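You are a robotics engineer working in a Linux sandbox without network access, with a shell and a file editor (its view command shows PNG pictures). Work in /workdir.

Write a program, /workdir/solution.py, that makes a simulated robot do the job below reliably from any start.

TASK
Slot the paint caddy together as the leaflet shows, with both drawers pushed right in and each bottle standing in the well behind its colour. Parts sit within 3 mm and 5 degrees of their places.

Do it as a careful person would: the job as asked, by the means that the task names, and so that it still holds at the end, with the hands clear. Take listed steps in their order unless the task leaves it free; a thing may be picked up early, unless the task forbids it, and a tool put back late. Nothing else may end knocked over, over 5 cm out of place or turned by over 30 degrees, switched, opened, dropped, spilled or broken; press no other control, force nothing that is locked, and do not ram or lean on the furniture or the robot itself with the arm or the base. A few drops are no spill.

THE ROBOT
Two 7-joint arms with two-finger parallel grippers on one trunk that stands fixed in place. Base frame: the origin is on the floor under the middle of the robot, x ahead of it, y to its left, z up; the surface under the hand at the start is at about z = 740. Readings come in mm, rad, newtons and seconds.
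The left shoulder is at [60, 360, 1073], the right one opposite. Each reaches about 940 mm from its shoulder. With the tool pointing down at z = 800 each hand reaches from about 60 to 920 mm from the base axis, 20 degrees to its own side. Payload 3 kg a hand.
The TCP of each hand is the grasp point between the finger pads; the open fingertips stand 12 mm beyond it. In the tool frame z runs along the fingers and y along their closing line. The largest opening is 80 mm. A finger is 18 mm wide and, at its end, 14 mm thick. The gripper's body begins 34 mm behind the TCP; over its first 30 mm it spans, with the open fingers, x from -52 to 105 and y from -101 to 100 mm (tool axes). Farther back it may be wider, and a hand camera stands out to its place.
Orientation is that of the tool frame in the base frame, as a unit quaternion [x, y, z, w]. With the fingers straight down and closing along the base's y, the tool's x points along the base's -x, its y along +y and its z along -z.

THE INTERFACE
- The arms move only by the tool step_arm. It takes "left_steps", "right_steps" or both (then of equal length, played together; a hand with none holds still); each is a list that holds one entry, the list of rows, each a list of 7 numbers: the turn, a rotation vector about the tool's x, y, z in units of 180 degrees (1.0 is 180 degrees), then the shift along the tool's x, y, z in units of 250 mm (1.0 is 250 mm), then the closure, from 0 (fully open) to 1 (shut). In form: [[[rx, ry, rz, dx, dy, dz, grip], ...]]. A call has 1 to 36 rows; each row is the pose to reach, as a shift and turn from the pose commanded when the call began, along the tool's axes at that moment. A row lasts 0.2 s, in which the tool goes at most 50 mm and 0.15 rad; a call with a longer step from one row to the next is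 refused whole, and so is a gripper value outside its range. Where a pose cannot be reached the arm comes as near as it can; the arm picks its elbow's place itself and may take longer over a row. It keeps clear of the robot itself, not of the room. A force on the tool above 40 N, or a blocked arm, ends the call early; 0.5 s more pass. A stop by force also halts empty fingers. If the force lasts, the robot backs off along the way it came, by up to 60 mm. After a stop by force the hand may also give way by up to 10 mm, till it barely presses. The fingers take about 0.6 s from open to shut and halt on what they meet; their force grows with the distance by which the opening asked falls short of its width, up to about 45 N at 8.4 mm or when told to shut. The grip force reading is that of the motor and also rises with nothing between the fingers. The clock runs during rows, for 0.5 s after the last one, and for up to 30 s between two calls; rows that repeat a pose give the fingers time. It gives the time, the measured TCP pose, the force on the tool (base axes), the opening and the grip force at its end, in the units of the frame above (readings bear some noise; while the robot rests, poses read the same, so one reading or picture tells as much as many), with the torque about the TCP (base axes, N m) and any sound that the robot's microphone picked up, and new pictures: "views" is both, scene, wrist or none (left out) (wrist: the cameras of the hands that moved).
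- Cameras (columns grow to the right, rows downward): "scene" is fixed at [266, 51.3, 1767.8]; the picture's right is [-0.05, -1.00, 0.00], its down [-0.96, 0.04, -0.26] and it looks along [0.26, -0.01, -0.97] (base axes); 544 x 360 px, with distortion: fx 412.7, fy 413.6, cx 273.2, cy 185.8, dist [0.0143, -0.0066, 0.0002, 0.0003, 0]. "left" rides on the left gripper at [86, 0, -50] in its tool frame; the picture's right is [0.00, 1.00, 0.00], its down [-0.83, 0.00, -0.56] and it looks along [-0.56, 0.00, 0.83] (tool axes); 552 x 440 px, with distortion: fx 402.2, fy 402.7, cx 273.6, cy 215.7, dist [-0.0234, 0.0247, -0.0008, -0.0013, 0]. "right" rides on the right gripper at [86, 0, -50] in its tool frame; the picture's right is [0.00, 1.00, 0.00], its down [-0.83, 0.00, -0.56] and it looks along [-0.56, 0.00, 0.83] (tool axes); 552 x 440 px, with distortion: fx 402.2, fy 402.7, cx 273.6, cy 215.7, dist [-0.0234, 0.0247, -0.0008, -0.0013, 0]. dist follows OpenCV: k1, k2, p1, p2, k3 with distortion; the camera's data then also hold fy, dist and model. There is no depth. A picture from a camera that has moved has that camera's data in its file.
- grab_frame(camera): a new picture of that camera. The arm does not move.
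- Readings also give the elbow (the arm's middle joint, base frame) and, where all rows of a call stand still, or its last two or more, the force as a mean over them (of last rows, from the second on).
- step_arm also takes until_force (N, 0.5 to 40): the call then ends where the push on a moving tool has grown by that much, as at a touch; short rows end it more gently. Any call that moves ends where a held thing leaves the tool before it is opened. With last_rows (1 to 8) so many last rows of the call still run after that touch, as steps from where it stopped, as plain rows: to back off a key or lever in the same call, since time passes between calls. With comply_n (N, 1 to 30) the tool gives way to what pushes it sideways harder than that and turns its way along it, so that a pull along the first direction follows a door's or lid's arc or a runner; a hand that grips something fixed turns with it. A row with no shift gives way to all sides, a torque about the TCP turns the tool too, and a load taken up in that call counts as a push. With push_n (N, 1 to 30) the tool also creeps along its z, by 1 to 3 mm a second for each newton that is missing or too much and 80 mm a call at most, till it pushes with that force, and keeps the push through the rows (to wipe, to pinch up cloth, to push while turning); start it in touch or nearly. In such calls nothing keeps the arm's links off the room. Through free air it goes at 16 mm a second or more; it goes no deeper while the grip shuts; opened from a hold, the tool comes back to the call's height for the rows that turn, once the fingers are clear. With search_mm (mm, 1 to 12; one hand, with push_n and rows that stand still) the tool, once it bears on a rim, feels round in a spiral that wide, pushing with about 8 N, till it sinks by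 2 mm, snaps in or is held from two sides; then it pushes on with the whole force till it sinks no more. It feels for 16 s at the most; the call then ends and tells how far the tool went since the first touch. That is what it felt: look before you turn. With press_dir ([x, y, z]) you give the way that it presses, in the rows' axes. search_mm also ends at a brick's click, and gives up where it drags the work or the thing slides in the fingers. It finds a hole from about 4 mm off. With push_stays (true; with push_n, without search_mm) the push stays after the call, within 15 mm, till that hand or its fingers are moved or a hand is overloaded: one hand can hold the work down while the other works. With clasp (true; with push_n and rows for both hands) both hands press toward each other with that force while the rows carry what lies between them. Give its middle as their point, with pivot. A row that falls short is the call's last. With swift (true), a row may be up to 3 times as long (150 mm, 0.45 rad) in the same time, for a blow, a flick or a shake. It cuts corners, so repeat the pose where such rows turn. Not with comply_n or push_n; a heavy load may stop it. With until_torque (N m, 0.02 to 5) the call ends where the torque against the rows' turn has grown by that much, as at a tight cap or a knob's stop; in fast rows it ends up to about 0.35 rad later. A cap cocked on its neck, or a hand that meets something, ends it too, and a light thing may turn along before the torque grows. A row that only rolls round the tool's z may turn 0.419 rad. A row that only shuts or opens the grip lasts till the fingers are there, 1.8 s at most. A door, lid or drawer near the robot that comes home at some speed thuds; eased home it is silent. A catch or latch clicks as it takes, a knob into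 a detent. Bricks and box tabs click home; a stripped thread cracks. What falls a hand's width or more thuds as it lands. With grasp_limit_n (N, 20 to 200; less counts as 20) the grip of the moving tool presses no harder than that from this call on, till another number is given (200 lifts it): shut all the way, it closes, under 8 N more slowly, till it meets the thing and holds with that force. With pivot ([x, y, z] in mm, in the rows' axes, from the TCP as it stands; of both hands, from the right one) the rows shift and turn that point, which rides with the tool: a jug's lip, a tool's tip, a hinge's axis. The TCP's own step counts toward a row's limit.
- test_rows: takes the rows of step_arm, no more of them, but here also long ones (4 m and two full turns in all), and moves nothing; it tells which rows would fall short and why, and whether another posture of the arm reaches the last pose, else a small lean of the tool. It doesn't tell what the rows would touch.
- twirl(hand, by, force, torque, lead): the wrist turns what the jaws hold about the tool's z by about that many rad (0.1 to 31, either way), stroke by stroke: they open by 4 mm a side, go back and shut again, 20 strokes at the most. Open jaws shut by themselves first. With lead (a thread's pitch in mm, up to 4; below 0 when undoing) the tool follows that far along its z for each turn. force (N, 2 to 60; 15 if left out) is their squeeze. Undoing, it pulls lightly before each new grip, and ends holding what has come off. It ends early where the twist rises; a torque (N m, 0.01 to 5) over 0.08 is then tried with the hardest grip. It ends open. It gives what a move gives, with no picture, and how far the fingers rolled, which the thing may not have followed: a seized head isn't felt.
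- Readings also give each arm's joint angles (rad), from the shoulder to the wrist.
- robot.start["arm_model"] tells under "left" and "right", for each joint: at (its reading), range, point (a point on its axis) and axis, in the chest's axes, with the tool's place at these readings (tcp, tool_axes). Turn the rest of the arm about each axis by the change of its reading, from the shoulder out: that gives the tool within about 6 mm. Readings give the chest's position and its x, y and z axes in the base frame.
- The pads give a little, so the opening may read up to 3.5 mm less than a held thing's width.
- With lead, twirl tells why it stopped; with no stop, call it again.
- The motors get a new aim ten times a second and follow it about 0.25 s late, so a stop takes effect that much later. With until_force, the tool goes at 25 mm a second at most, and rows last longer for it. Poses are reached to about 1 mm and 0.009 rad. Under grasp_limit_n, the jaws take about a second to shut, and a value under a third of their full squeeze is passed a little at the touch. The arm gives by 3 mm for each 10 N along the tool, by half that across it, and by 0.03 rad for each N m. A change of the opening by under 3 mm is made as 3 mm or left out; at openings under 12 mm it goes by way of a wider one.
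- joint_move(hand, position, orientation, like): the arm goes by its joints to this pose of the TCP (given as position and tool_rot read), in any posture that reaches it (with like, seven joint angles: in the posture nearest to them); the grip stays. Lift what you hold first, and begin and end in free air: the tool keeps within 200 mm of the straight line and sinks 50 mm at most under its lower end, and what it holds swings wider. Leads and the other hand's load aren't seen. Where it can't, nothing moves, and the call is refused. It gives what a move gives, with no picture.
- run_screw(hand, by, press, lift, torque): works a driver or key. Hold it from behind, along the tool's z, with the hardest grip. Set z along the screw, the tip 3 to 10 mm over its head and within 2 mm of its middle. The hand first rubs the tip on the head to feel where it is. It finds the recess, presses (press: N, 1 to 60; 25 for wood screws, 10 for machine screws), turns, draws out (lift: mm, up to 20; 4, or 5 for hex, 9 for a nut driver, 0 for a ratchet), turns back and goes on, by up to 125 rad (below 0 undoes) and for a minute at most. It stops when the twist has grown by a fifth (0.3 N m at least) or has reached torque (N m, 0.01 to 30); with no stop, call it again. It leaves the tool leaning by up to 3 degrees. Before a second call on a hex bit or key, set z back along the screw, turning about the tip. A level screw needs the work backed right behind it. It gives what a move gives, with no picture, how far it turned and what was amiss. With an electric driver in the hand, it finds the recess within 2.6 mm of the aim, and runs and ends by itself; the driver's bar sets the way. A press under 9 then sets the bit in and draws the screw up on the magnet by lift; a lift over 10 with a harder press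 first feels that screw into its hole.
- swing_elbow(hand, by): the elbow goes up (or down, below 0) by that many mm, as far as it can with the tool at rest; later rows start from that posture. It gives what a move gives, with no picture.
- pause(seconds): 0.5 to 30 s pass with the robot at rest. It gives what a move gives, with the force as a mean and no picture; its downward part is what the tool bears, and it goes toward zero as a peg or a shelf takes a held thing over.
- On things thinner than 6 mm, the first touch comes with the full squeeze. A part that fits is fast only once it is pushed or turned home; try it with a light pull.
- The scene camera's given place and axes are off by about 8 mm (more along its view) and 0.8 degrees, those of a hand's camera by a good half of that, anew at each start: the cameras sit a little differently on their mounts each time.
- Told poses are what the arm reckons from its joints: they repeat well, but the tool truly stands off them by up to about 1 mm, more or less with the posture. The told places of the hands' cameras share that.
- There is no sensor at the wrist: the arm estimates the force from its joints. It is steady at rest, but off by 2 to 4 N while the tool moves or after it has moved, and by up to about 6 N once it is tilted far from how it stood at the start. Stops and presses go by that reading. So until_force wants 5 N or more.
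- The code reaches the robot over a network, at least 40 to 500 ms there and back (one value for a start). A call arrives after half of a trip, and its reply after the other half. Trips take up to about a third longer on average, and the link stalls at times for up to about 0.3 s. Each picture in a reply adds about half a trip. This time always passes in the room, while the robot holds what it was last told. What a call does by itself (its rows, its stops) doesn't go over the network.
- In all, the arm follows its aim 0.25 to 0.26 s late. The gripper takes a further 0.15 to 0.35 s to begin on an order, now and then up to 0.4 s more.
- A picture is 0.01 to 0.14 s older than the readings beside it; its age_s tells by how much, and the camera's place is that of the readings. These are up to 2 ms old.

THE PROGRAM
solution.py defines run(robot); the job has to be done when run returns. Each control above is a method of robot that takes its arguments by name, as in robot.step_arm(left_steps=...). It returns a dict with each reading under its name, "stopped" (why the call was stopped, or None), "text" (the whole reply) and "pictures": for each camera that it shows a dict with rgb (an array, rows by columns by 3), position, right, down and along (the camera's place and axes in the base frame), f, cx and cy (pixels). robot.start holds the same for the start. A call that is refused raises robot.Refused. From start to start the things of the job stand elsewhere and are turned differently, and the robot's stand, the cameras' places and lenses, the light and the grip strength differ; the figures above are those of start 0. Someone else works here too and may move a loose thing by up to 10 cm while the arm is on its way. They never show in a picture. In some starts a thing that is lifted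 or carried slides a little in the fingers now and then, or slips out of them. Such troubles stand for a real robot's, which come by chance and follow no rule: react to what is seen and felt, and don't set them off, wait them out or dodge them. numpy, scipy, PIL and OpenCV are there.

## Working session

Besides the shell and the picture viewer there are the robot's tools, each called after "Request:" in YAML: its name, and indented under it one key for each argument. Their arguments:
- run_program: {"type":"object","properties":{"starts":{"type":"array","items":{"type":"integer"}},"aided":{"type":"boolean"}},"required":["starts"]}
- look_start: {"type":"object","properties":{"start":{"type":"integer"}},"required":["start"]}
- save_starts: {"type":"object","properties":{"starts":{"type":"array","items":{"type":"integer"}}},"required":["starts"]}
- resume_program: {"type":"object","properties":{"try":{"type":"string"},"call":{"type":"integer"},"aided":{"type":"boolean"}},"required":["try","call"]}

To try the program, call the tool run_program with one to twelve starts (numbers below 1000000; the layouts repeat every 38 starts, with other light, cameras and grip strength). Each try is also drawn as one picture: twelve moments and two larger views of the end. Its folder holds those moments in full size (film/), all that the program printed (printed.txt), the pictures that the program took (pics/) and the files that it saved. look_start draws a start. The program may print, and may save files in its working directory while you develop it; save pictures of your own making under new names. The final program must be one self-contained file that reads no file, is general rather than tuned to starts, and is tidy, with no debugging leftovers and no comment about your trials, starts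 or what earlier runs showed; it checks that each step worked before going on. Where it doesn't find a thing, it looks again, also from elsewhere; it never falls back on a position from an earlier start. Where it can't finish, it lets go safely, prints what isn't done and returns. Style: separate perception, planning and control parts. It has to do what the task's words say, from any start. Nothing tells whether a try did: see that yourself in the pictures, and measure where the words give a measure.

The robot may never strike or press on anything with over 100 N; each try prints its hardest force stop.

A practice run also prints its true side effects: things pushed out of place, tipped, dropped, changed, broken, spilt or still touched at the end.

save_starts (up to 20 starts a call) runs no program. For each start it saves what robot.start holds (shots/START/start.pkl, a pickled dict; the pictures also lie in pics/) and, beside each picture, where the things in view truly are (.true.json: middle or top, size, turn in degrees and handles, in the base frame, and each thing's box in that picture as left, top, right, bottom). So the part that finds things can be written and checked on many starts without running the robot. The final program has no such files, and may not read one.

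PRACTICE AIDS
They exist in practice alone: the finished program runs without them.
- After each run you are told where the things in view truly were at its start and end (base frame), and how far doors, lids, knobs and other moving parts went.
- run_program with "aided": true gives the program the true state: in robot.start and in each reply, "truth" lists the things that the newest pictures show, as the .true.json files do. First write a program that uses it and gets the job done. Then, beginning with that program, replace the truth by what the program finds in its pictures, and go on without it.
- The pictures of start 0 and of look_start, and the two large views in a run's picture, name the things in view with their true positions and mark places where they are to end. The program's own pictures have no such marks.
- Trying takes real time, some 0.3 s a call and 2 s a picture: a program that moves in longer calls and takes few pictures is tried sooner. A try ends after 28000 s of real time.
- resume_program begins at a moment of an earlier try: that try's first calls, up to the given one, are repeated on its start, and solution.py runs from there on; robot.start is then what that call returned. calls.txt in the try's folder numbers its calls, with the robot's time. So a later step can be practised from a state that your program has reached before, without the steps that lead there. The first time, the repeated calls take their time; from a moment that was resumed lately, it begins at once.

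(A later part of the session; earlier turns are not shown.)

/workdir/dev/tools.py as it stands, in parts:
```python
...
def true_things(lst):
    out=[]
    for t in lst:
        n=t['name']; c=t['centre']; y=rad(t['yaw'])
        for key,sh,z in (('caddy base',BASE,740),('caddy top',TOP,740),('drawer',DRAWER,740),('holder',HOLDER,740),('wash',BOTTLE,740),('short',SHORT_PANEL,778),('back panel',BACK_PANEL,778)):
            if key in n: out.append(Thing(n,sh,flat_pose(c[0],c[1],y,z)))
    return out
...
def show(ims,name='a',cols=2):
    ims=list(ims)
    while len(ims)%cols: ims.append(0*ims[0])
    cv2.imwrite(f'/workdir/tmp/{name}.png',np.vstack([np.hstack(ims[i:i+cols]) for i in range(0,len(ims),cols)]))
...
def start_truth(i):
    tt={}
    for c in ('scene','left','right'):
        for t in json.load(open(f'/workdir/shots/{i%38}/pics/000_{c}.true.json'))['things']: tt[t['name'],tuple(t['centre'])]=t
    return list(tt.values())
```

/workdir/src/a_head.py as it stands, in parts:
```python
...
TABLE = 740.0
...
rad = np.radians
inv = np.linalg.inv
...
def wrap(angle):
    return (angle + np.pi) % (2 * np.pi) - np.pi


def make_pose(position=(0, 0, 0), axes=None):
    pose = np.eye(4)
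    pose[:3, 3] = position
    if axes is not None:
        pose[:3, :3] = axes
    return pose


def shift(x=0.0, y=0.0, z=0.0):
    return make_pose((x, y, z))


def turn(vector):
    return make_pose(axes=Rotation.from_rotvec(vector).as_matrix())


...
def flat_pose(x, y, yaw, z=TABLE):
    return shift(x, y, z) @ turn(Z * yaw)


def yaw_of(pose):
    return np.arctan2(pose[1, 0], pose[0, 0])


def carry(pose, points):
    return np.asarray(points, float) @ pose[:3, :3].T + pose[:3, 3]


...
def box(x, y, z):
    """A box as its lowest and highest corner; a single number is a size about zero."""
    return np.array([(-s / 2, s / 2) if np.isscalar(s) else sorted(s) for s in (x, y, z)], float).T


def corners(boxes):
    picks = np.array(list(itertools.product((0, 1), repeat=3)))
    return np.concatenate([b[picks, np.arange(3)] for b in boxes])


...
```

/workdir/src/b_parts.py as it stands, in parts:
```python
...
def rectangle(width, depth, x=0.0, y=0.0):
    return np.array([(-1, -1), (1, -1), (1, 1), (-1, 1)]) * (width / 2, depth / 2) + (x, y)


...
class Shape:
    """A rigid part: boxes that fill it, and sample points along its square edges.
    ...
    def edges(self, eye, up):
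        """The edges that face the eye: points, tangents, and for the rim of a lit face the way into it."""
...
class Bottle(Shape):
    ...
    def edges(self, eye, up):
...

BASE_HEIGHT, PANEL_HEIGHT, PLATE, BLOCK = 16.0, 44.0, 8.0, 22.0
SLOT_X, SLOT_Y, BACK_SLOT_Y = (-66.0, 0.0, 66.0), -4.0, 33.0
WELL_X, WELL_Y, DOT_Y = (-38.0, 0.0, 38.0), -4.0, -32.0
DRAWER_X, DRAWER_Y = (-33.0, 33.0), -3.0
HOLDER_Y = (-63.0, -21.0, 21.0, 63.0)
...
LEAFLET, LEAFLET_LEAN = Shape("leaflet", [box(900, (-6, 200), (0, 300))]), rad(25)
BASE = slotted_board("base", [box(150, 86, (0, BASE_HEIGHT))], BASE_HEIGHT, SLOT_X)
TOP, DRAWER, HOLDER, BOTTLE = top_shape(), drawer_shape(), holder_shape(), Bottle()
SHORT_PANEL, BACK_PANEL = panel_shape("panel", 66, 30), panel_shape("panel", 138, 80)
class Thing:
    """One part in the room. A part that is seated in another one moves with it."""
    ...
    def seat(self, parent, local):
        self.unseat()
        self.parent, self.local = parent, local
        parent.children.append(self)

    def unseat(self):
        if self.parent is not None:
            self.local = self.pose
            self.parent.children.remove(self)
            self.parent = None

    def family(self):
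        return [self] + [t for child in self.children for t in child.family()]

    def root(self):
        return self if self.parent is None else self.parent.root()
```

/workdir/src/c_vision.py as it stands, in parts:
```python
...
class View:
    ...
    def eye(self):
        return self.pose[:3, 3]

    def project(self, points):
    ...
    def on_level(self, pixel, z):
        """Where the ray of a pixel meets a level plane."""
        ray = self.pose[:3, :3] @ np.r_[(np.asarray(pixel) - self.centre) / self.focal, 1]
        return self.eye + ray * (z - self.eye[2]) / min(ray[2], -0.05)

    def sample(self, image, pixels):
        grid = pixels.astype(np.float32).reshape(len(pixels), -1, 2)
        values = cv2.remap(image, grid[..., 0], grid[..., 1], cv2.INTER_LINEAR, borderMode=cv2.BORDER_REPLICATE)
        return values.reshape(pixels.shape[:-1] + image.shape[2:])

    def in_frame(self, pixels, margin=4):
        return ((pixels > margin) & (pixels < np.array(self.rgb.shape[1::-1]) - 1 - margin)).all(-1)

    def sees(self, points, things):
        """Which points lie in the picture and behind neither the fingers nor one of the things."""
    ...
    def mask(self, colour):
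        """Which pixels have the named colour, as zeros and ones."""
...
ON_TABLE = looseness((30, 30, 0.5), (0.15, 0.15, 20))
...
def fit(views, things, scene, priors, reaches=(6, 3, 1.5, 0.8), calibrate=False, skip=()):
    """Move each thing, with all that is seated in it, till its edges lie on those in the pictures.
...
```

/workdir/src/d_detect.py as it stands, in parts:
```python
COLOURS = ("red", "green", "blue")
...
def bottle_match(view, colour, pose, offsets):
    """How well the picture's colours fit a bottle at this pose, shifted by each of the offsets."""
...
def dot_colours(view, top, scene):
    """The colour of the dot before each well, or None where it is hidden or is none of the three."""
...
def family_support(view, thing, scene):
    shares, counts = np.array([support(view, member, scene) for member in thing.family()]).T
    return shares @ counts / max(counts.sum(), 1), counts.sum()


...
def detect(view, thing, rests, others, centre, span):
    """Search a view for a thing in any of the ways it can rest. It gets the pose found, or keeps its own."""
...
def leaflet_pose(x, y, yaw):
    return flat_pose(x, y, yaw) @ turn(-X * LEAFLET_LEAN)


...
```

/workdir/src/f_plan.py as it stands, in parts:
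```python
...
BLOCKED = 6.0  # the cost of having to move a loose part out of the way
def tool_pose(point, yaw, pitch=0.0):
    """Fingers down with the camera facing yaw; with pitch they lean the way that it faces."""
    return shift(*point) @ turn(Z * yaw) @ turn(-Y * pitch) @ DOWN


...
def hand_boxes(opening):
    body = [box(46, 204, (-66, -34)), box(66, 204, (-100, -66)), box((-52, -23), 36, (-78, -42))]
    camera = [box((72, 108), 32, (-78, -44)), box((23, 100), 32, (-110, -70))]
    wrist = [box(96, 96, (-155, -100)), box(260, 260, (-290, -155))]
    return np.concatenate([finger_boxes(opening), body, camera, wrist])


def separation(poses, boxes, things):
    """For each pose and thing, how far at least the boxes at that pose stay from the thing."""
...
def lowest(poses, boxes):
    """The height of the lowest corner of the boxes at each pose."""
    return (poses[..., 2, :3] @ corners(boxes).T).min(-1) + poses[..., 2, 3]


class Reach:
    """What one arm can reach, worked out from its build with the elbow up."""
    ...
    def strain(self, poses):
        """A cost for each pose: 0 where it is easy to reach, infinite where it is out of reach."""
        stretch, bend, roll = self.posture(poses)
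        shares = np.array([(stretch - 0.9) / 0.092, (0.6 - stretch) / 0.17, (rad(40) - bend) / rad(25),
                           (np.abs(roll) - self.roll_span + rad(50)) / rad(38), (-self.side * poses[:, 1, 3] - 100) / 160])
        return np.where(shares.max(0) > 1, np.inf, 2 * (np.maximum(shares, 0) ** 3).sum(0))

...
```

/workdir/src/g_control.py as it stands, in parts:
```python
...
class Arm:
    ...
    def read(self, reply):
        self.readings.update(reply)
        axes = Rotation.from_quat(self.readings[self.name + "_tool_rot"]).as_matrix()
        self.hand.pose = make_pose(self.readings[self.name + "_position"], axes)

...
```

View /workdir/tmp/a.png

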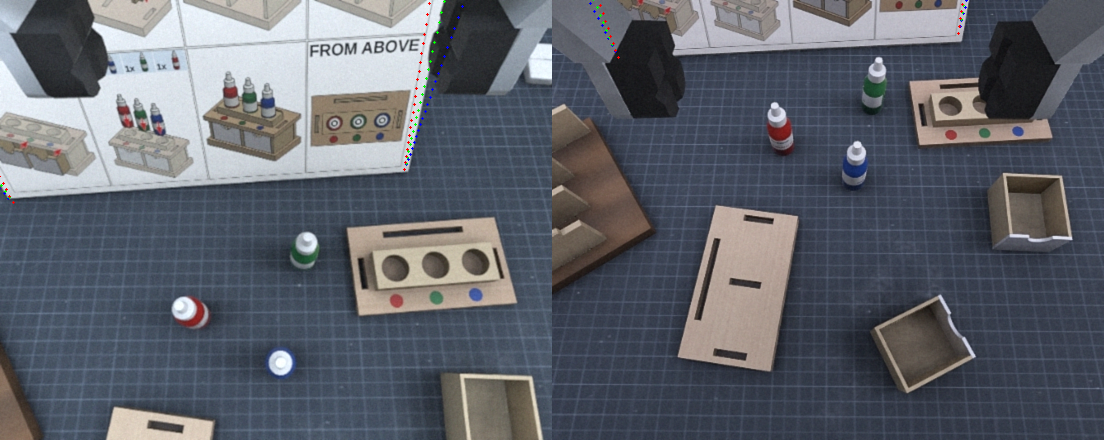

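```bash
cd /workdir && cat > src/e_world.py <<'EOF'
FLOOR_CELL = 5.0
FLOOR_PLAN = np.dstack([*np.meshgrid(np.arange(200, 1101, FLOOR_CELL), np.arange(-600, 601, FLOOR_CELL), indexing="ij"),
                        np.full((181, 241), TABLE)])
STANDING = shift(z=TABLE)


class World:
    """What is known of the table: where the parts are, and where the mat is bare."""

    def __init__(self):
        self.holder, self.base, self.top = Thing("panel holder", HOLDER), Thing("base", BASE), Thing("top", TOP)
        self.panels = [Thing("short panel", SHORT_PANEL) for _ in SLOT_X] + [Thing("back panel", BACK_PANEL)]
        for panel, y in zip(self.panels, HOLDER_Y):
            panel.seat(self.holder, shift(0, y, PANEL_LEVEL))
        self.drawers = [Thing("drawer", DRAWER) for _ in DRAWER_X]
        self.bottles = [Thing(colour + " bottle", BOTTLE, colour=colour) for colour in COLOURS]
        self.leaflet = Thing("leaflet", LEAFLET, leaflet_pose(FLOOR_PLAN[-1, 0, 0], 0, -np.pi / 2))
        self.parts = [self.holder, self.top, self.base, *self.drawers, *self.bottles, *self.panels]
        self.missing = [thing for thing in self.parts if thing.parent is None]
        self.bare = np.zeros(FLOOR_PLAN.shape[:2], bool)
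        self.dot_votes = np.zeros((len(WELL_X), len(COLOURS)))

    def scene(self):
        """All parts whose place is known."""
        return [thing for thing in self.parts if thing.root() not in self.missing]

    def standing(self):
        """The known parts that rest on the table by themselves."""
        return [thing for thing in self.scene() if thing.parent is None]

    def obstacles(self, *without):
        return [t for t in self.scene() if t.root() in self.parts and t not in without] + [self.leaflet]

    def is_loose(self, thing):
        return thing.parent is None and thing not in (self.holder, self.base, self.leaflet)

    def lose(self, thing):
        thing.unseat()
        if thing not in self.missing:
            self.missing.append(thing)

    def search(self, view, thing, centre, span):
        """Look for a thing near the centre; it counts as known again if it is found."""
        others = [other for other in self.scene() if other not in thing.family()]
        found = detect(view, thing, [STANDING], others, centre, span)
        if found and thing in self.missing:
            self.missing.remove(thing)
        return found

    def track(self, view, thing, prior, reaches=(6, 3, 1.5, 0.8)):
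        """Refit a thing where it is thought to be. Returns whether the picture shows it there."""
        before, scene = thing.pose, self.scene()
        fit([view], [thing], scene, [prior], reaches)
        share, count = family_support(view, thing, scene)
        if thing.shape is BOTTLE:
            there = count >= 10 and share > 0.4 and bottle_match(view, thing.colour, thing.pose, np.zeros((1, 3)))[0] > 0.3
        else:
            there = count >= 14 and share > 0.6
        if not there:
            thing.pose = before
        return there

    def share_in_sight(self, view, thing):
        pose = thing.pose
        points = thing.shape.edges(carry(inv(pose), view.eye), pose[2, :3])[0]
        return view.sees(carry(pose, points), [t for t in self.scene() if t not in thing.family()]).mean()

    def observe(self, view):
        """Bring all that stands in a view up to date. Returns the things that were seen."""
        seen = []
        for thing in self.standing():
            in_sight = self.share_in_sight(view, thing)
            if in_sight > (0.7 if thing.shape is BOTTLE else 0.03):
                if self.track(view, thing, ON_TABLE):
                    seen.append(thing)
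                elif in_sight > 0.5:
                    self.lose(thing)
        for thing in list(self.missing):
            centre = thing.pose[:3, 3]
            if view.in_frame(view.project(centre), -150) and self.search(view, thing, centre, 130):
                seen.append(thing)
        if self.top.root() in seen and self.top.upright:
            for well, colour in enumerate(dot_colours(view, self.top, self.scene())):
                self.dot_votes[well] += np.array(COLOURS) == colour
        return seen

    def well_colours(self):
        """The colour that belongs to each well, or None while the dots seen leave it in doubt."""
        orders = sorted(itertools.permutations(range(len(COLOURS))), key=lambda o: -self.dot_votes[range(len(o)), o].sum())
        best, second = (self.dot_votes[range(len(order)), order].sum() for order in orders[:2])
        return [COLOURS[k] for k in orders[0]] if best >= second + 2 else None

    def discover(self, views, things):
        """Search whole views for those of the things that are missing."""
        for view, thing in itertools.product(views, things):
            if thing in self.missing:
                self.search(view, thing, view.on_level(view.centre, TABLE), 300)

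    def calibrate(self, views):
        """Fit one camera's error on its mount, together with the wooden parts that its views show."""
        things, scene = [t for t in self.standing() if t.shape is not BOTTLE], self.scene()
        priors = [ON_TABLE] * len(things)
        fit(views, things, scene, priors, (10, 10, 6, 3, 1.5), calibrate=True)
        moved = [(view, thing) for view in views for thing in things if family_support(view, thing, scene)[0] < 0.5]
        fit(views, things, scene, priors, (1.5, 0.8, 0.8), calibrate=True, skip=moved)

    def map_mat(self, views):
        """Note where the mat is bare, or is covered only by parts that are kept track of."""
        for view in views:
            seen = view.sees(FLOOR_PLAN.reshape(-1, 3), []).reshape(self.bare.shape)
            self.bare |= seen & (view.sample(view.mask("mat"), view.project(FLOOR_PLAN)) > 0.5)
        for thing in self.standing():
            extent = np.abs(thing.shape.corners).max(0) + 20
            self.bare |= (np.abs(carry(inv(thing.pose), FLOOR_PLAN)) < extent)[..., :2].all(2)

    def room(self, points):
        """How far each point is from the table's edge and from all that is no part of the job."""
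        distance = ndimage.distance_transform_edt(np.pad(self.bare, 1)) * FLOOR_CELL
        cells = (points - FLOOR_PLAN[0, 0])[..., :2] / FLOOR_CELL + 1
        return ndimage.map_coordinates(distance, np.moveaxis(cells, -1, 0), order=1)


EOF
sed -i 's/^BASE_HEIGHT, PANEL_HEIGHT, PLATE, BLOCK = 16.0, 44.0, 8.0, 22.0/BASE_HEIGHT, PANEL_HEIGHT, PLATE, BLOCK, TAB = 16.0, 44.0, 8.0, 22.0, 8.0\nPANEL_LEVEL, TOP_LEVEL = BASE_HEIGHT + PANEL_HEIGHT \/ 2, BASE_HEIGHT + PANEL_HEIGHT/' src/b_parts.py
cat >> src/f_plan.py <<'EOF'


@dataclass(eq=False)
class Grasp:
    """A way to hold a part: the tool's pose in the part's frame, the width between the pads, and a cost."""
    pose: np.ndarray
    width: float
    opening: float
    cost: float = 0.0


def leaning_grasps(point, yaw, width, opening, pitches, cost=0.0):
    """Grasps that lean about the closing line, with the fingertips no lower than in the upright one."""
    grasps = []
    for pitch in rad(pitches):
        dip = 10 * abs(np.sin(pitch)) + 12 * (np.cos(pitch) - 1)
        grasps.append(Grasp(shift(z=dip) @ tool_pose(point, yaw, pitch), width, opening, cost + abs(pitch) * 2))
    return grasps


LEANS = (0, -15, 15, -30, 30, -42, 42)
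# Long parts are held off their middle toward the camera, which then sees past their end.
FITTING_GRASPS = {
    SHORT_PANEL: leaning_grasps((0, 0, 14), 0, 6, 24, LEANS),
    BACK_PANEL: [g for x in (-26, -42) for g in leaning_grasps((x, 0, 14), 0, 6, 24, LEANS, -(26 + x) / 50)],
    TOP: [g for side, x in itertools.product((1, -1), (19, 40)) for g in leaning_grasps(
        (-side * x, WELL_Y, 22), (1 - side) * np.pi / 2, 36, 56, (0, -15, 15, -30), (x - 19) / 50)],
    DRAWER: [Grasp(tool_pose((0, -21, 33), -np.pi / 2, rad(-15)), 58, 76)],
    BOTTLE: leaning_grasps((0, 0, 49), 0, 24, 48, LEANS),
}
MOVING_GRASPS = {
    TOP: [g for x, yaw in itertools.product((-45, -19, 19, 45), (0, np.pi)) for g in leaning_grasps(
        (x, WELL_Y, 22), yaw, 36, 56, LEANS, abs(x) / 50)],
    DRAWER: [g for yaw in (-np.pi / 2, np.pi / 2) for g in leaning_grasps((0, 0, 33), yaw, 58, 76, LEANS)],
    BOTTLE: FITTING_GRASPS[BOTTLE],
}
SYMMETRY = {SHORT_PANEL: 2, BACK_PANEL: 2, BOTTLE: 24}


def spins(count):
    return np.array([turn(Z * angle) for angle in np.arange(count) * 2 * np.pi / count])


def alike(poses, shape):
    """For each pose of a part, all those in which it looks the same."""
    return np.array(poses)[:, None] @ spins(SYMMETRY.get(shape, 1))


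def crowding(world, poses, boxes, obstacles):
    """A cost for how close the boxes come to things at each pose, and which loose parts are in their way."""
    apart = separation(poses, boxes, obstacles)
    loose = np.array([world.is_loose(thing) for thing in obstacles])
    blocked = apart < np.where(loose, 5, 1)
    costs = np.where(blocked, np.where(loose, BLOCKED, np.inf), 0.6 * np.clip(1 - apart / 15, 0, 1) ** 2).sum(1)
    return costs, blocked


def blockers(world, poses, boxes, obstacles):
    return [thing for thing, hit in zip(obstacles, crowding(world, poses, boxes, obstacles)[1].any(0)) if hit]


def hand_costs(arm, world, poses, opening, obstacles):
    """The cost of bringing the open hand down to each of the poses (in an array of any shape)."""
    flat, boxes = poses.reshape(-1, 4, 4), hand_boxes(opening)
    costs = np.maximum(arm.reach.strain(flat), arm.reach.strain(shift(z=80) @ flat))
    costs[lowest(flat, boxes) < TABLE + 1.5] = np.inf
    possible = np.isfinite(costs)
    if possible.any():
        costs[possible] += crowding(world, flat[possible], boxes, obstacles)[0]
    return costs.reshape(poses.shape[:-2])


@dataclass
class Transfer:
    """How a part gets from one place to another. Its pose at each end is the one of its alike poses that suits."""
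    cost: float
    arm: object = None
    grasp: Grasp = None
    source: np.ndarray = None
    goal: np.ndarray = None
    goal_index: int = 0


def plan_transfers(arms, world, thing, sources, goals, grasps, goal_costs=0.0):
    """For each source, the cheapest way to carry the thing from there to one of the goals."""
    sources, goals, obstacles = alike(sources, thing.shape), alike(goals, thing.shape), world.obstacles(thing)
    best = [Transfer(np.inf)] * len(sources)
    for arm, grasp in itertools.product(arms, grasps):
        picks = hand_costs(arm, world, sources @ grasp.pose, grasp.opening, obstacles) + grasp.cost
        if (picks.min(1) < [transfer.cost for transfer in best]).any():
            places = hand_costs(arm, world, goals @ grasp.pose, grasp.opening, obstacles) + np.reshape(goal_costs, (-1, 1))
            index = np.unravel_index(places.argmin(), places.shape)
            for k, costs in enumerate(picks + places[index]):
                if costs.min() < best[k].cost:
                    best[k] = Transfer(costs.min(), arm, grasp, sources[k, costs.argmin()], goals[index], index[0])
    return best


def free_spots(world, thing, keep_out, count=40):
    """Roomy places on the mat near a part, in several turns each, and a cost for each."""
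    points = FLOOR_PLAN[::5, ::5].reshape(-1, 3)
    points = points[(np.abs(points[:, 1]) < 380) & (points[:, 0] > 330)]
    radius = np.linalg.norm(thing.shape.corners[:, :2], axis=1).max()
    poses = np.array([shift(*point) for point in points])
    column = np.array([box(1, 1, (0, 60))])
    room = np.minimum(separation(poses, column, world.obstacles(thing) + keep_out).min(1), world.room(points) - 20) - radius
    costs = np.linalg.norm(points - thing.pose[:3, 3], axis=1) / 200 + 3 * np.clip(1 - room / 70, 0, 1) ** 2
    order = [k for k in costs.argsort() if room[k] > 12]
    chosen = order[:count // 2] + order[count // 2::6][:count // 2]
    turns = spins(1 if thing.shape is BOTTLE else 12)
    return (poses[chosen][:, None] @ turns).reshape(-1, 4, 4), np.repeat(costs[chosen], len(turns))


def plan_parking(arms, world, thing, keep_out, goals=None):
    """How to set a loose part down elsewhere: out of the way, or where it can be taken on to one of the goals."""
    spots, costs = free_spots(world, thing, keep_out)
    if not len(spots):
        return Transfer(np.inf)
    onward = plan_transfers(arms, world, thing, spots, spots[:1] if goals is None else goals, FITTING_GRASPS[thing.shape]
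                            if goals is not None else MOVING_GRASPS[thing.shape][:1])
    costs = costs + np.minimum([transfer.cost for transfer in onward], 3 if goals is None else np.inf)
    return plan_transfers(arms, world, thing, [thing.pose], spots, MOVING_GRASPS[thing.shape], costs)[0]


# The room that the caddy takes up, and that the hand needs before it to put the drawers in.
WORK_SPACE = Shape("work space", [box(190, (-50, 60), (0, 100)), box(210, (-135, -40), (0, 100)),
                                  box(290, (-175, -40), (50, 100))])
PUSH_LEAN = rad(-28)


def pushing_pose(x, y):
    """In the caddy's frame: shut fingers lean in under the top, with their leading edge at x, y."""
    return tool_pose((x, y, BASE_HEIGHT + 14), -np.pi / 2, PUSH_LEAN) @ shift(-9, 0, -12)


def site_costs(arms, world, sites):
    """How badly each pose of the base suits the building: for reach, for room and for the things in the way."""
    outline = np.c_[rectangle(170, 175, 0, -35), np.zeros(4)]
    outline = np.vstack([outline, (outline + np.roll(outline, 1, 0)) / 2, outline.mean(0)])
    room = world.room(outline @ sites[:, :3, :3].swapaxes(1, 2) + sites[:, None, :3, 3]).min(1)
    costs = np.where(room > 10, np.clip(1 - room / 40, 0, 1), np.inf)
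    keys = [pushing_pose(x, -60) for x in DRAWER_X] + [tool_pose((0, 0, 100), np.pi / 2)]
    strains = np.array([[arm.reach.strain(sites @ key) for key in keys] for arm in arms])
    costs += np.minimum(strains, 4).sum((0, 1)) + np.where(np.isinf(strains).all(0).any(0), np.inf, 0)
    return costs + crowding(world, sites, WORK_SPACE.boxes, world.obstacles(*world.base.family()))[0]


def slide_paths(start, sites, count):
    """Ways for the base to each site: it turns either way round, and before, while or after it shifts."""
    even = np.linspace(0, 1, count)
    early, late = np.minimum(2 * even, 1), np.maximum(2 * even - 1, 0)
    short = wrap(np.arctan2(sites[:, 1, 0], sites[:, 0, 0]) - yaw_of(start))
    paths = np.tile(np.eye(4), (len(sites), 6, count, 1, 1))
    timings = ((even, even), (early, late), (late, early))
    for k, (spin, (shifting, turning)) in enumerate(itertools.product((short, short - np.sign(short) * 2 * np.pi), timings)):
        yaws = yaw_of(start) + spin[:, None] * turning
        paths[:, k, :, :3, :3] = Rotation.from_rotvec(yaws.reshape(-1, 1) * Z).as_matrix().reshape(-1, count, 3, 3)
        paths[:, k, :, :3, 3] = start[:3, 3] + ((sites - start)[:, None, :3, 3] * (1, 1, 0)) * shifting[:, None]
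    return paths


@dataclass
class Slide:
    """How the base is slid to its site by a panel that stands in it."""
    cost: float
    arm: object = None
    grasp: Grasp = None
    path: np.ndarray = None


def plan_slide(arms, world, handle):
    """The best site for the base and the way there; no arm is named if it does well enough where it is."""
    base, obstacles = world.base, world.obstacles(*world.base.family())
    sites = np.array([flat_pose(x, y, rad(yaw)) for x, y, yaw in itertools.product(
        range(380, 721, 20), range(-160, 161, 20), range(-135, -44, 15))])
    costs = site_costs(arms, world, sites) + np.linalg.norm((sites - base.pose)[:, :2, 3], axis=1) / 400
    chosen = costs.argsort()[:150]
    paths = slide_paths(base.pose, sites[chosen], 25)
    apart = separation(paths.reshape(-1, 4, 4), BASE.boxes, obstacles).reshape(-1, 25, len(obstacles))
    loose = np.array([world.is_loose(thing) for thing in obstacles])
    grazed = (apart < np.minimum(12, apart[:, :1] - 1)).any(1)
    turned = np.abs(wrap(np.diff(np.arctan2(paths[..., 1, 0], paths[..., 0, 0])))).sum(-1)
    totals = (costs[chosen, None] + 0.2 * turned).ravel() + np.where(grazed, np.where(loose, BLOCKED, np.inf), 0).sum(1)
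    totals[world.room(paths[..., :3, 3]).min(-1).ravel() < 90] = np.inf
    best = Slide(site_costs(arms, world, base.pose[None])[0] - 1)
    for k in totals.argsort()[:200]:
        for arm, grasp, spin in itertools.product(arms, FITTING_GRASPS[handle.shape], spins(2)):
            if totals[k] + grasp.cost < best.cost:
                path = paths.reshape(-1, 25, 4, 4)[k]
                cost = totals[k] + grasp.cost + hand_costs(arm, world, path @ handle.local @ spin @ grasp.pose,
                                                           grasp.opening, obstacles).max()
                if cost < best.cost:
                    best = Slide(cost, arm, Grasp(spin @ grasp.pose, grasp.width, grasp.opening), path)
    return best


EOF
cat >> dev/tools.py <<'EOF'
class FakeArm:
    def __init__(s,name,st):
        s.name=name; s.reach=Reach(st['arm_model'][name],make_pose(st['chest position']))
ST0=pickle.load(open('/workdir/shots/0/start.pkl','rb'))
def true_world(i):
    tt=start_truth(i); w=World(); T=true_things(tt); w.missing=[]
    by=lambda sh:[t for t in T if t.shape is sh]
    ok=len(by(HOLDER))==1 and len(by(BASE))==1 and len(by(TOP))==1 and len(by(DRAWER))==2 and len(by(BOTTLE))==3
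    for mine,sh in (([w.holder],HOLDER),([w.base],BASE),([w.top],TOP),(w.drawers,DRAWER)):
        for k,m in enumerate(mine):
            if k<len(by(sh)): m.pose=by(sh)[k].pose
            else: w.missing.append(m)
    for b in w.bottles:
        c=[t for t in by(BOTTLE) if b.colour in t.name]
        if c: b.pose=c[0].pose
        else: w.missing.append(b)
    dx,dy=DXY[i%38]
    w.leaflet.pose=leaflet_pose(805+dx,20+dy,-np.pi/2)
    w.bare=(FLOOR_PLAN[...,0]>max(250+dx,280))&(FLOOR_PLAN[...,0]<805+dx)&(FLOOR_PLAN[...,1]>-500+dy)&(FLOOR_PLAN[...,1]<390+dy)
    return w,ok
DXY={}
for i in range(38):
    for t in start_truth(i):
        for n,c in (('clamp bar',(680,475)),('pink mould half',(580,510)),('model barrel',(475,-615)),('figurine',(565,-605)),('model altar',(655,-610)),('sealed casting stone tub',(950,355))):
            if t['name']==n: DXY[i]=(t['centre'][0]-c[0],t['centre'][1]-c[1])
    DXY.setdefault(i,(50,0))
EOF
cat > tmp/t7.py <<'EOF'
exec(open('/workdir/dev/tools.py').read())
arms=[FakeArm(h,ST0) for h in ('left','right')]
def d(t): return 'inf' if t.arm is None else '%s%.1f/p%d'%(t.arm.name[0],t.cost,round(np.degrees(np.arccos(np.clip(-t.grasp.pose[2,2],-1,1)))))
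for i in range(38):
    w,ok=true_world(i); t0=time.time(); s=f'{i} {DXY[i]} {"" if ok else "INCOMPLETE"}'
    slots=[w.base.pose@shift(x,SLOT_Y,38)@turn(Z*np.pi/2) for x in SLOT_X]
    t=plan_transfers(arms,w,w.panels[0],[w.panels[0].pose],slots,FITTING_GRASPS[SHORT_PANEL],[.5,0,.5])[0]; s+=' first '+d(t)
    w.panels[0].seat(w.base,shift(SLOT_X[t.goal_index],SLOT_Y,38)@turn(Z*np.pi/2))
    sl=plan_slide(arms,w,w.panels[0]); s+=' slide '+d(sl)
    if sl.arm: w.base.pose=sl.path[-1]
    s+=' (%d,%d,%d)'%(*w.base.pose[:2,3],np.degrees(yaw_of(w.base.pose)))
    free=[x for k,x in enumerate(SLOT_X) if k!=t.goal_index]
    seq=[(p,shift(x,SLOT_Y,38)@turn(Z*np.pi/2)) for p,x in zip(w.panels[1:3],free)]+[(w.panels[3],shift(0,33,38)),(w.top,shift(z=60))]
    seq+=[(dr,shift(x,-85,17)) for dr,x in zip(w.drawers,DRAWER_X)]+[(b,shift(x,-4,68)) for b,x in zip(w.bottles[::-1],WELL_X[::-1])]
    for th,loc in seq:
        if th.root() in w.missing: continue
        t=plan_transfers(arms,w,th,[th.pose],[w.base.pose@loc],FITTING_GRASPS[th.shape])[0]; s+=' '+th.name[0]+':'+d(t)
        if t.cost>5 and th.shape in MOVING_GRASPS: s+='['+d(plan_parking(arms,w,th,[],[w.base.pose@loc]))+']'
        th.seat(w.base,loc@shift(y=82) if th.shape is DRAWER else loc)
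    print(s,'%.1fs'%(time.time()-t0))
EOF
python3 tmp/t7.py
```

```text
0 (0.0, 0.0)  first l0.8/p15 slide r3.2/p0 (560,20,-119) s:l0.8/p15 s:l0.8/p0 b:l0.5/p0 t:r0.5/p0 d:r1.0/p15 d:inf[r1.3/p15] b:l0.1/p0 g:r0.1/p0 r:l0.1/p0 0.4s
1 (100.0, -50.0)  first l0.4/p0 slide l3.5/p0 (560,20,-119) s:l0.4/p0 s:l0.3/p0 b:l0.0/p0 t:inf[inf] d:r0.1/p15 d:inf[r0.4/p0] b:l2.1/p30 g:r3.4/p30 r:r0.1/p0 0.5s
2 (100.0, 0.0)  first l1.0/p15 slide r2.6/p0 (560,20,-119) s:l0.8/p0 s:l0.5/p0 b:l0.1/p0 t:r1.0/p15 d:inf[r0.4/p0] d:inf[r1.1/p15] b:r0.6/p15 g:l0.2/p0 r:l2.1/p30 0.5s
3 (50, 0)  first l0.8/p0 slide l3.6/p0 (520,40,-45) s:l1.0/p15 s:l0.3/p0 b:l0.5/p0 t:r1.0/p15 d:l0.6/p15 d:l1.8/p15 b:l0.0/p0 g:l0.1/p0 r:r0.6/p15 0.3s
4 (0.0, 50.0)  first l1.0/p15 slide r8.4/p0 (420,120,-89) s:l1.3/p15 s:l0.9/p15 b:l0.8/p15 t:r1.0/p0 d:inf[l1.1/p0] d:r1.5/p15 b:l0.6/p15 g:l1.1/p15 r:r0.7/p15 0.4s
5 (0.0, -150.0)  first r0.3/p0 slide l3.7/p0 (640,-100,-60) s:l0.3/p0 s:r1.9/p0 b:l0.3/p0 t:r7.9/p15[r8.6/p30] d:l1.1/p15 d:inf[r2.4/p30] b:r0.5/p15 g:r0.1/p0 r:r0.4/p0 0.4s
6 (150.0, -100.0)  first l1.7/p15 slide r3.7/p0 (580,20,-120) s:l0.3/p0 s:l0.5/p0 b:inf t:inf[inf] d:inf[r0.5/p0] d:r0.3/p15 b:l0.0/p0 g:l3.5/p42 r:r0.1/p0 0.5s
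7 (0.0, -50.0)  first l0.8/p15 slide l5.1/p0 (460,-80,-135) s:l0.6/p0 s:l0.4/p0 b:l0.1/p0 t:r1.4/p0 d:inf[inf] d:inf[r1.6/p15] b:l0.7/p15 g:r0.3/p0 r:l0.1/p0 0.5s
8 (0.0, -150.0)  first r0.3/p0 slide r11.8/p0 (440,20,-89) s:r0.5/p0 s:l0.7/p0 b:l0.8/p0 t:inf[r7.0/p30] d:r2.3/p15 d:inf[inf] b:r0.7/p15 g:l0.2/p0 r:r0.1/p0 0.6s
9 (50.0, 50.0)  first l0.6/p0 slide r9.5/p0 (500,160,-135) s:l0.8/p15 s:l0.8/p15 b:l0.7/p15 t:r0.6/p0 d:inf[l2.1/p0] d:inf[r1.2/p0] b:r0.1/p0 g:l0.4/p0 r:l0.5/p15 0.6s
10 (50.0, -150.0)  first r0.3/p0 slide r9.0/p0 (700,-80,-60) s:l0.5/p0 s:r2.3/p15 b:l0.4/p0 t:r0.5/p0 d:inf[r2.0/p15] d:inf[r3.2/p15] b:r0.0/p0 g:r0.5/p15 r:r0.9/p15 0.6s
11 (100.0, -100.0)  first r0.3/p0 slide r15.3/p0 (720,-40,-74) s:l0.4/p0 s:r1.6/p0 b:l0.6/p15 t:r0.6/p0 d:inf[r1.3/p15] d:inf[r2.2/p0] b:r0.2/p0 g:inf[inf] r:r0.1/p0 0.7s
12 (0.0, -50.0)  first l0.9/p0 slide r9.6/p0 (560,-20,-119) s:l0.6/p0 s:l0.3/p0 b:l0.2/p0 t:inf[inf] d:r0.4/p15 d:inf[r2.4/p30] b:l0.0/p0 g:inf[inf] r:l0.6/p0 0.9s
13 (0.0, 0.0)  first l0.4/p0 slide r18.4/p0 (480,140,-89) s:l0.8/p15 s:l1.1/p15 b:inf t:inf[inf] d:r1.3/p15 d:r1.6/p15 b:l0.3/p0 g:r0.1/p0 r:r0.7/p0 3.5s
14 (0.0, -100.0)  first l0.5/p0 slide r3.4/p0 (520,40,-45) s:r0.9/p15 s:l0.3/p0 b:l0.8/p0 t:r0.6/p0 d:inf[r1.2/p15] d:inf[r2.4/p30] b:l0.6/p15 g:r0.1/p0 r:r0.1/p0 0.5s
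15 (100.0, 50.0)  first l0.8/p0 slide l8.9/p0 (500,160,-89) s:l0.8/p15 s:l0.8/p15 b:l0.8/p15 t:inf[inf] d:r2.0/p15 d:inf[r2.2/p0] b:r2.6/p30 g:r0.2/p0 r:r1.1/p15 0.8s
16 (0.0, -50.0)  first l0.7/p0 slide r3.2/p0 (520,40,-45) s:l0.9/p15 s:l0.4/p0 b:l0.5/p0 t:inf[inf] d:l2.1/p15 d:inf[r1.7/p15] b:r0.0/p0 g:r0.9/p15 r:r0.7/p15 0.6s
17 (0.0, -50.0)  first r0.5/p0 slide r3.2/p0 (580,0,-119) s:l0.4/p0 s:l0.3/p0 b:l0.0/p0 t:r0.7/p0 d:inf[r7.7/p15] d:inf[r1.2/p15] b:l0.1/p0 g:r0.1/p0 r:r0.7/p15 0.5s
18 (50.0, -50.0)  first l0.6/p0 slide r2.9/p0 (520,40,-45) s:l1.0/p15 s:l0.3/p0 b:l0.5/p0 t:r0.4/p0 d:inf[r1.2/p15] d:inf[r1.3/p15] b:r0.0/p0 g:l2.2/p15 r:r0.6/p15 0.5s
19 (0.0, -50.0)  first l1.1/p0 slide r7.7/p0 (460,100,-44) s:l1.8/p15 s:l0.9/p15 b:l0.7/p15 t:inf[inf] d:inf[l1.8/p0] d:inf[r1.7/p15] b:r1.0/p15 g:r0.2/p0 r:l1.1/p15 0.7s
20 (50.0, -50.0)  first r0.3/p0 slide l29.9/p0 (460,-20,-89) s:l0.8/p15 s:l0.4/p0 b:r4.4/p15 t:inf[inf] d:inf[inf] d:l3.5/p15 b:l0.6/p0 g:l1.0/p15 r:l0.2/p0 1.1s
21 (50.0, -50.0)  first l0.9/p15 slide r3.2/p0 (520,40,-45) s:l1.0/p15 s:l0.4/p0 b:l0.5/p0 t:r1.4/p15 d:l0.5/p15 d:inf[r6.6/p0] b:r1.7/p15 g:r2.3/p30 r:r0.1/p0 0.4s
22 (50.0, -100.0)  first r1.2/p15 slide r12.1/p0 (480,-20,-89) s:l0.8/p15 s:l0.5/p0 b:inf t:inf[inf] d:inf[inf] d:inf[r3.6/p15] b:inf[inf] g:l0.1/p0 r:l0.4/p0 1.4s
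23 (50.0, -100.0)  first r0.3/p0 slide l11.9/p0 (460,-60,-89) s:r0.8/p0 s:l0.4/p0 b:l0.4/p0 t:inf[inf] d:inf[inf] d:inf[r3.4/p0] b:r0.5/p0 g:l0.1/p0 r:r1.0/p15 0.7s
24 (50.0, -100.0)  first l0.6/p0 slide l4.0/p0 (520,20,-45) s:r0.4/p0 s:l0.4/p0 b:l0.5/p0 t:r0.5/p0 d:l0.7/p15 d:inf[r1.6/p15] b:r0.0/p0 g:l1.0/p15 r:r0.1/p0 0.4s
25 (50.0, -50.0)  first l0.6/p0 slide r3.5/p0 (520,60,-45) s:l1.0/p15 s:l0.3/p0 b:l0.7/p15 t:r1.0/p0 d:l0.7/p15 d:inf[r1.2/p0] b:r0.1/p0 g:l2.7/p15 r:r0.6/p15 0.3s
26 (0.0, 50.0)  first l1.1/p15 slide l14.7/p0 (680,60,-59) s:l1.0/p15 s:l0.8/p0 b:l0.3/p0 t:inf[inf] d:inf[r9.5/p30] d:inf[r7.1/p15] b:r0.0/p0 g:l1.4/p15 r:r0.4/p0 0.8s
27 (0.0, 50.0)  first l1.1/p15 slide r3.1/p0 (520,40,-45) s:l1.1/p15 s:l0.5/p0 b:l0.5/p0 t:r1.2/p0 d:l8.2/p15[l3.2/p15] d:inf[l0.4/p0] b:l0.5/p15 g:l2.1/p15 r:r0.1/p0 0.4s
28 (50.0, -50.0)  first l0.3/p0 slide r3.5/p0 (520,40,-45) s:l1.0/p15 s:inf b:inf t:r0.9/p0 d:l1.5/p15 d:inf[r0.5/p0] b:r0.4/p0 g:r0.3/p0 r:r0.1/p0 0.4s
29 (0.0, 50.0)  first l0.8/p15 slide r9.0/p0 (460,160,-135) s:l0.8/p15 s:l0.9/p15 b:l0.8/p15 t:inf[inf] d:inf[l2.1/p0] d:r1.6/p15 b:l1.2/p15 g:r0.3/p0 r:l0.6/p15 0.7s
30 (0.0, -100.0)  first r0.4/p0 slide r19.0/p0 (420,0,-89) s:r0.7/p0 s:l0.8/p0 b:r0.4/p0 t:inf[r5.8/p15] d:inf[inf] d:inf[inf] b:l0.7/p15 g:l0.2/p0 r:l0.4/p0 1.0s
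31 (50.0, -50.0)  first l0.6/p0 slide l4.1/p0 (460,-100,-135) s:l0.4/p0 s:l0.4/p0 b:l0.0/p0 t:inf[l8.9/p0] d:r6.3/p15[r0.5/p0] d:r0.9/p15 b:l0.5/p15 g:l0.5/p15 r:l0.1/p0 0.5s
32 (50.0, -100.0)  first r0.3/p0 slide r11.0/p0 (640,-40,-59) s:r0.3/p0 s:r0.5/p0 b:l0.4/p0 t:r2.0/p30 d:inf[r3.0/p15] d:inf[r1.8/p15] b:inf[inf] g:l0.1/p0 r:l0.1/p0 0.7s
33 (100.0, -100.0)  first l1.0/p15 slide r9.9/p0 (520,140,-45) s:l1.0/p15 s:l0.5/p0 b:l0.8/p15 t:r7.0/p0[r4.6/p15] d:inf[l5.9/p30] d:inf[r8.1/p0] b:l0.1/p0 g:r0.1/p0 r:r0.8/p15 0.7s
34 (0.0, -50.0)  first r1.0/p0 slide l4.5/p0 (560,-40,-119) s:r0.8/p0 s:l0.7/p0 b:r0.2/p0 t:inf[inf] d:inf[l1.9/p15] d:r0.7/p15 b:l0.0/p0 g:l0.1/p0 r:l0.6/p15 0.5s
35 (50, 0)  first l1.1/p0 slide inf (774,-47,-66) s:l2.3/p30 s:inf b:inf t:inf[inf] d:l19.4/p15[r19.5/p15] d:r2.5/p15 b:r0.5/p15 g:r0.7/p0 r:l0.6/p15 0.7s
36 (50.0, 0.0)  first l1.0/p15 slide r6.0/p0 (460,80,-90) s:l0.9/p15 s:l0.8/p15 b:l0.7/p15 t:r1.7/p30 d:r1.4/p15 d:inf[inf] b:l0.2/p0 g:l0.3/p0 r:r0.1/p0 0.4s
37 (0.0, -150.0)  first r0.6/p0 slide inf (741,-104,-79) s:r0.3/p0 s:r1.7/p15 b:inf t:inf[inf] d:inf[l4.8/p42] d:inf[r2.8/p15] b:r0.5/p15 g:r0.5/p0 r:r0.5/p15 0.6s
```

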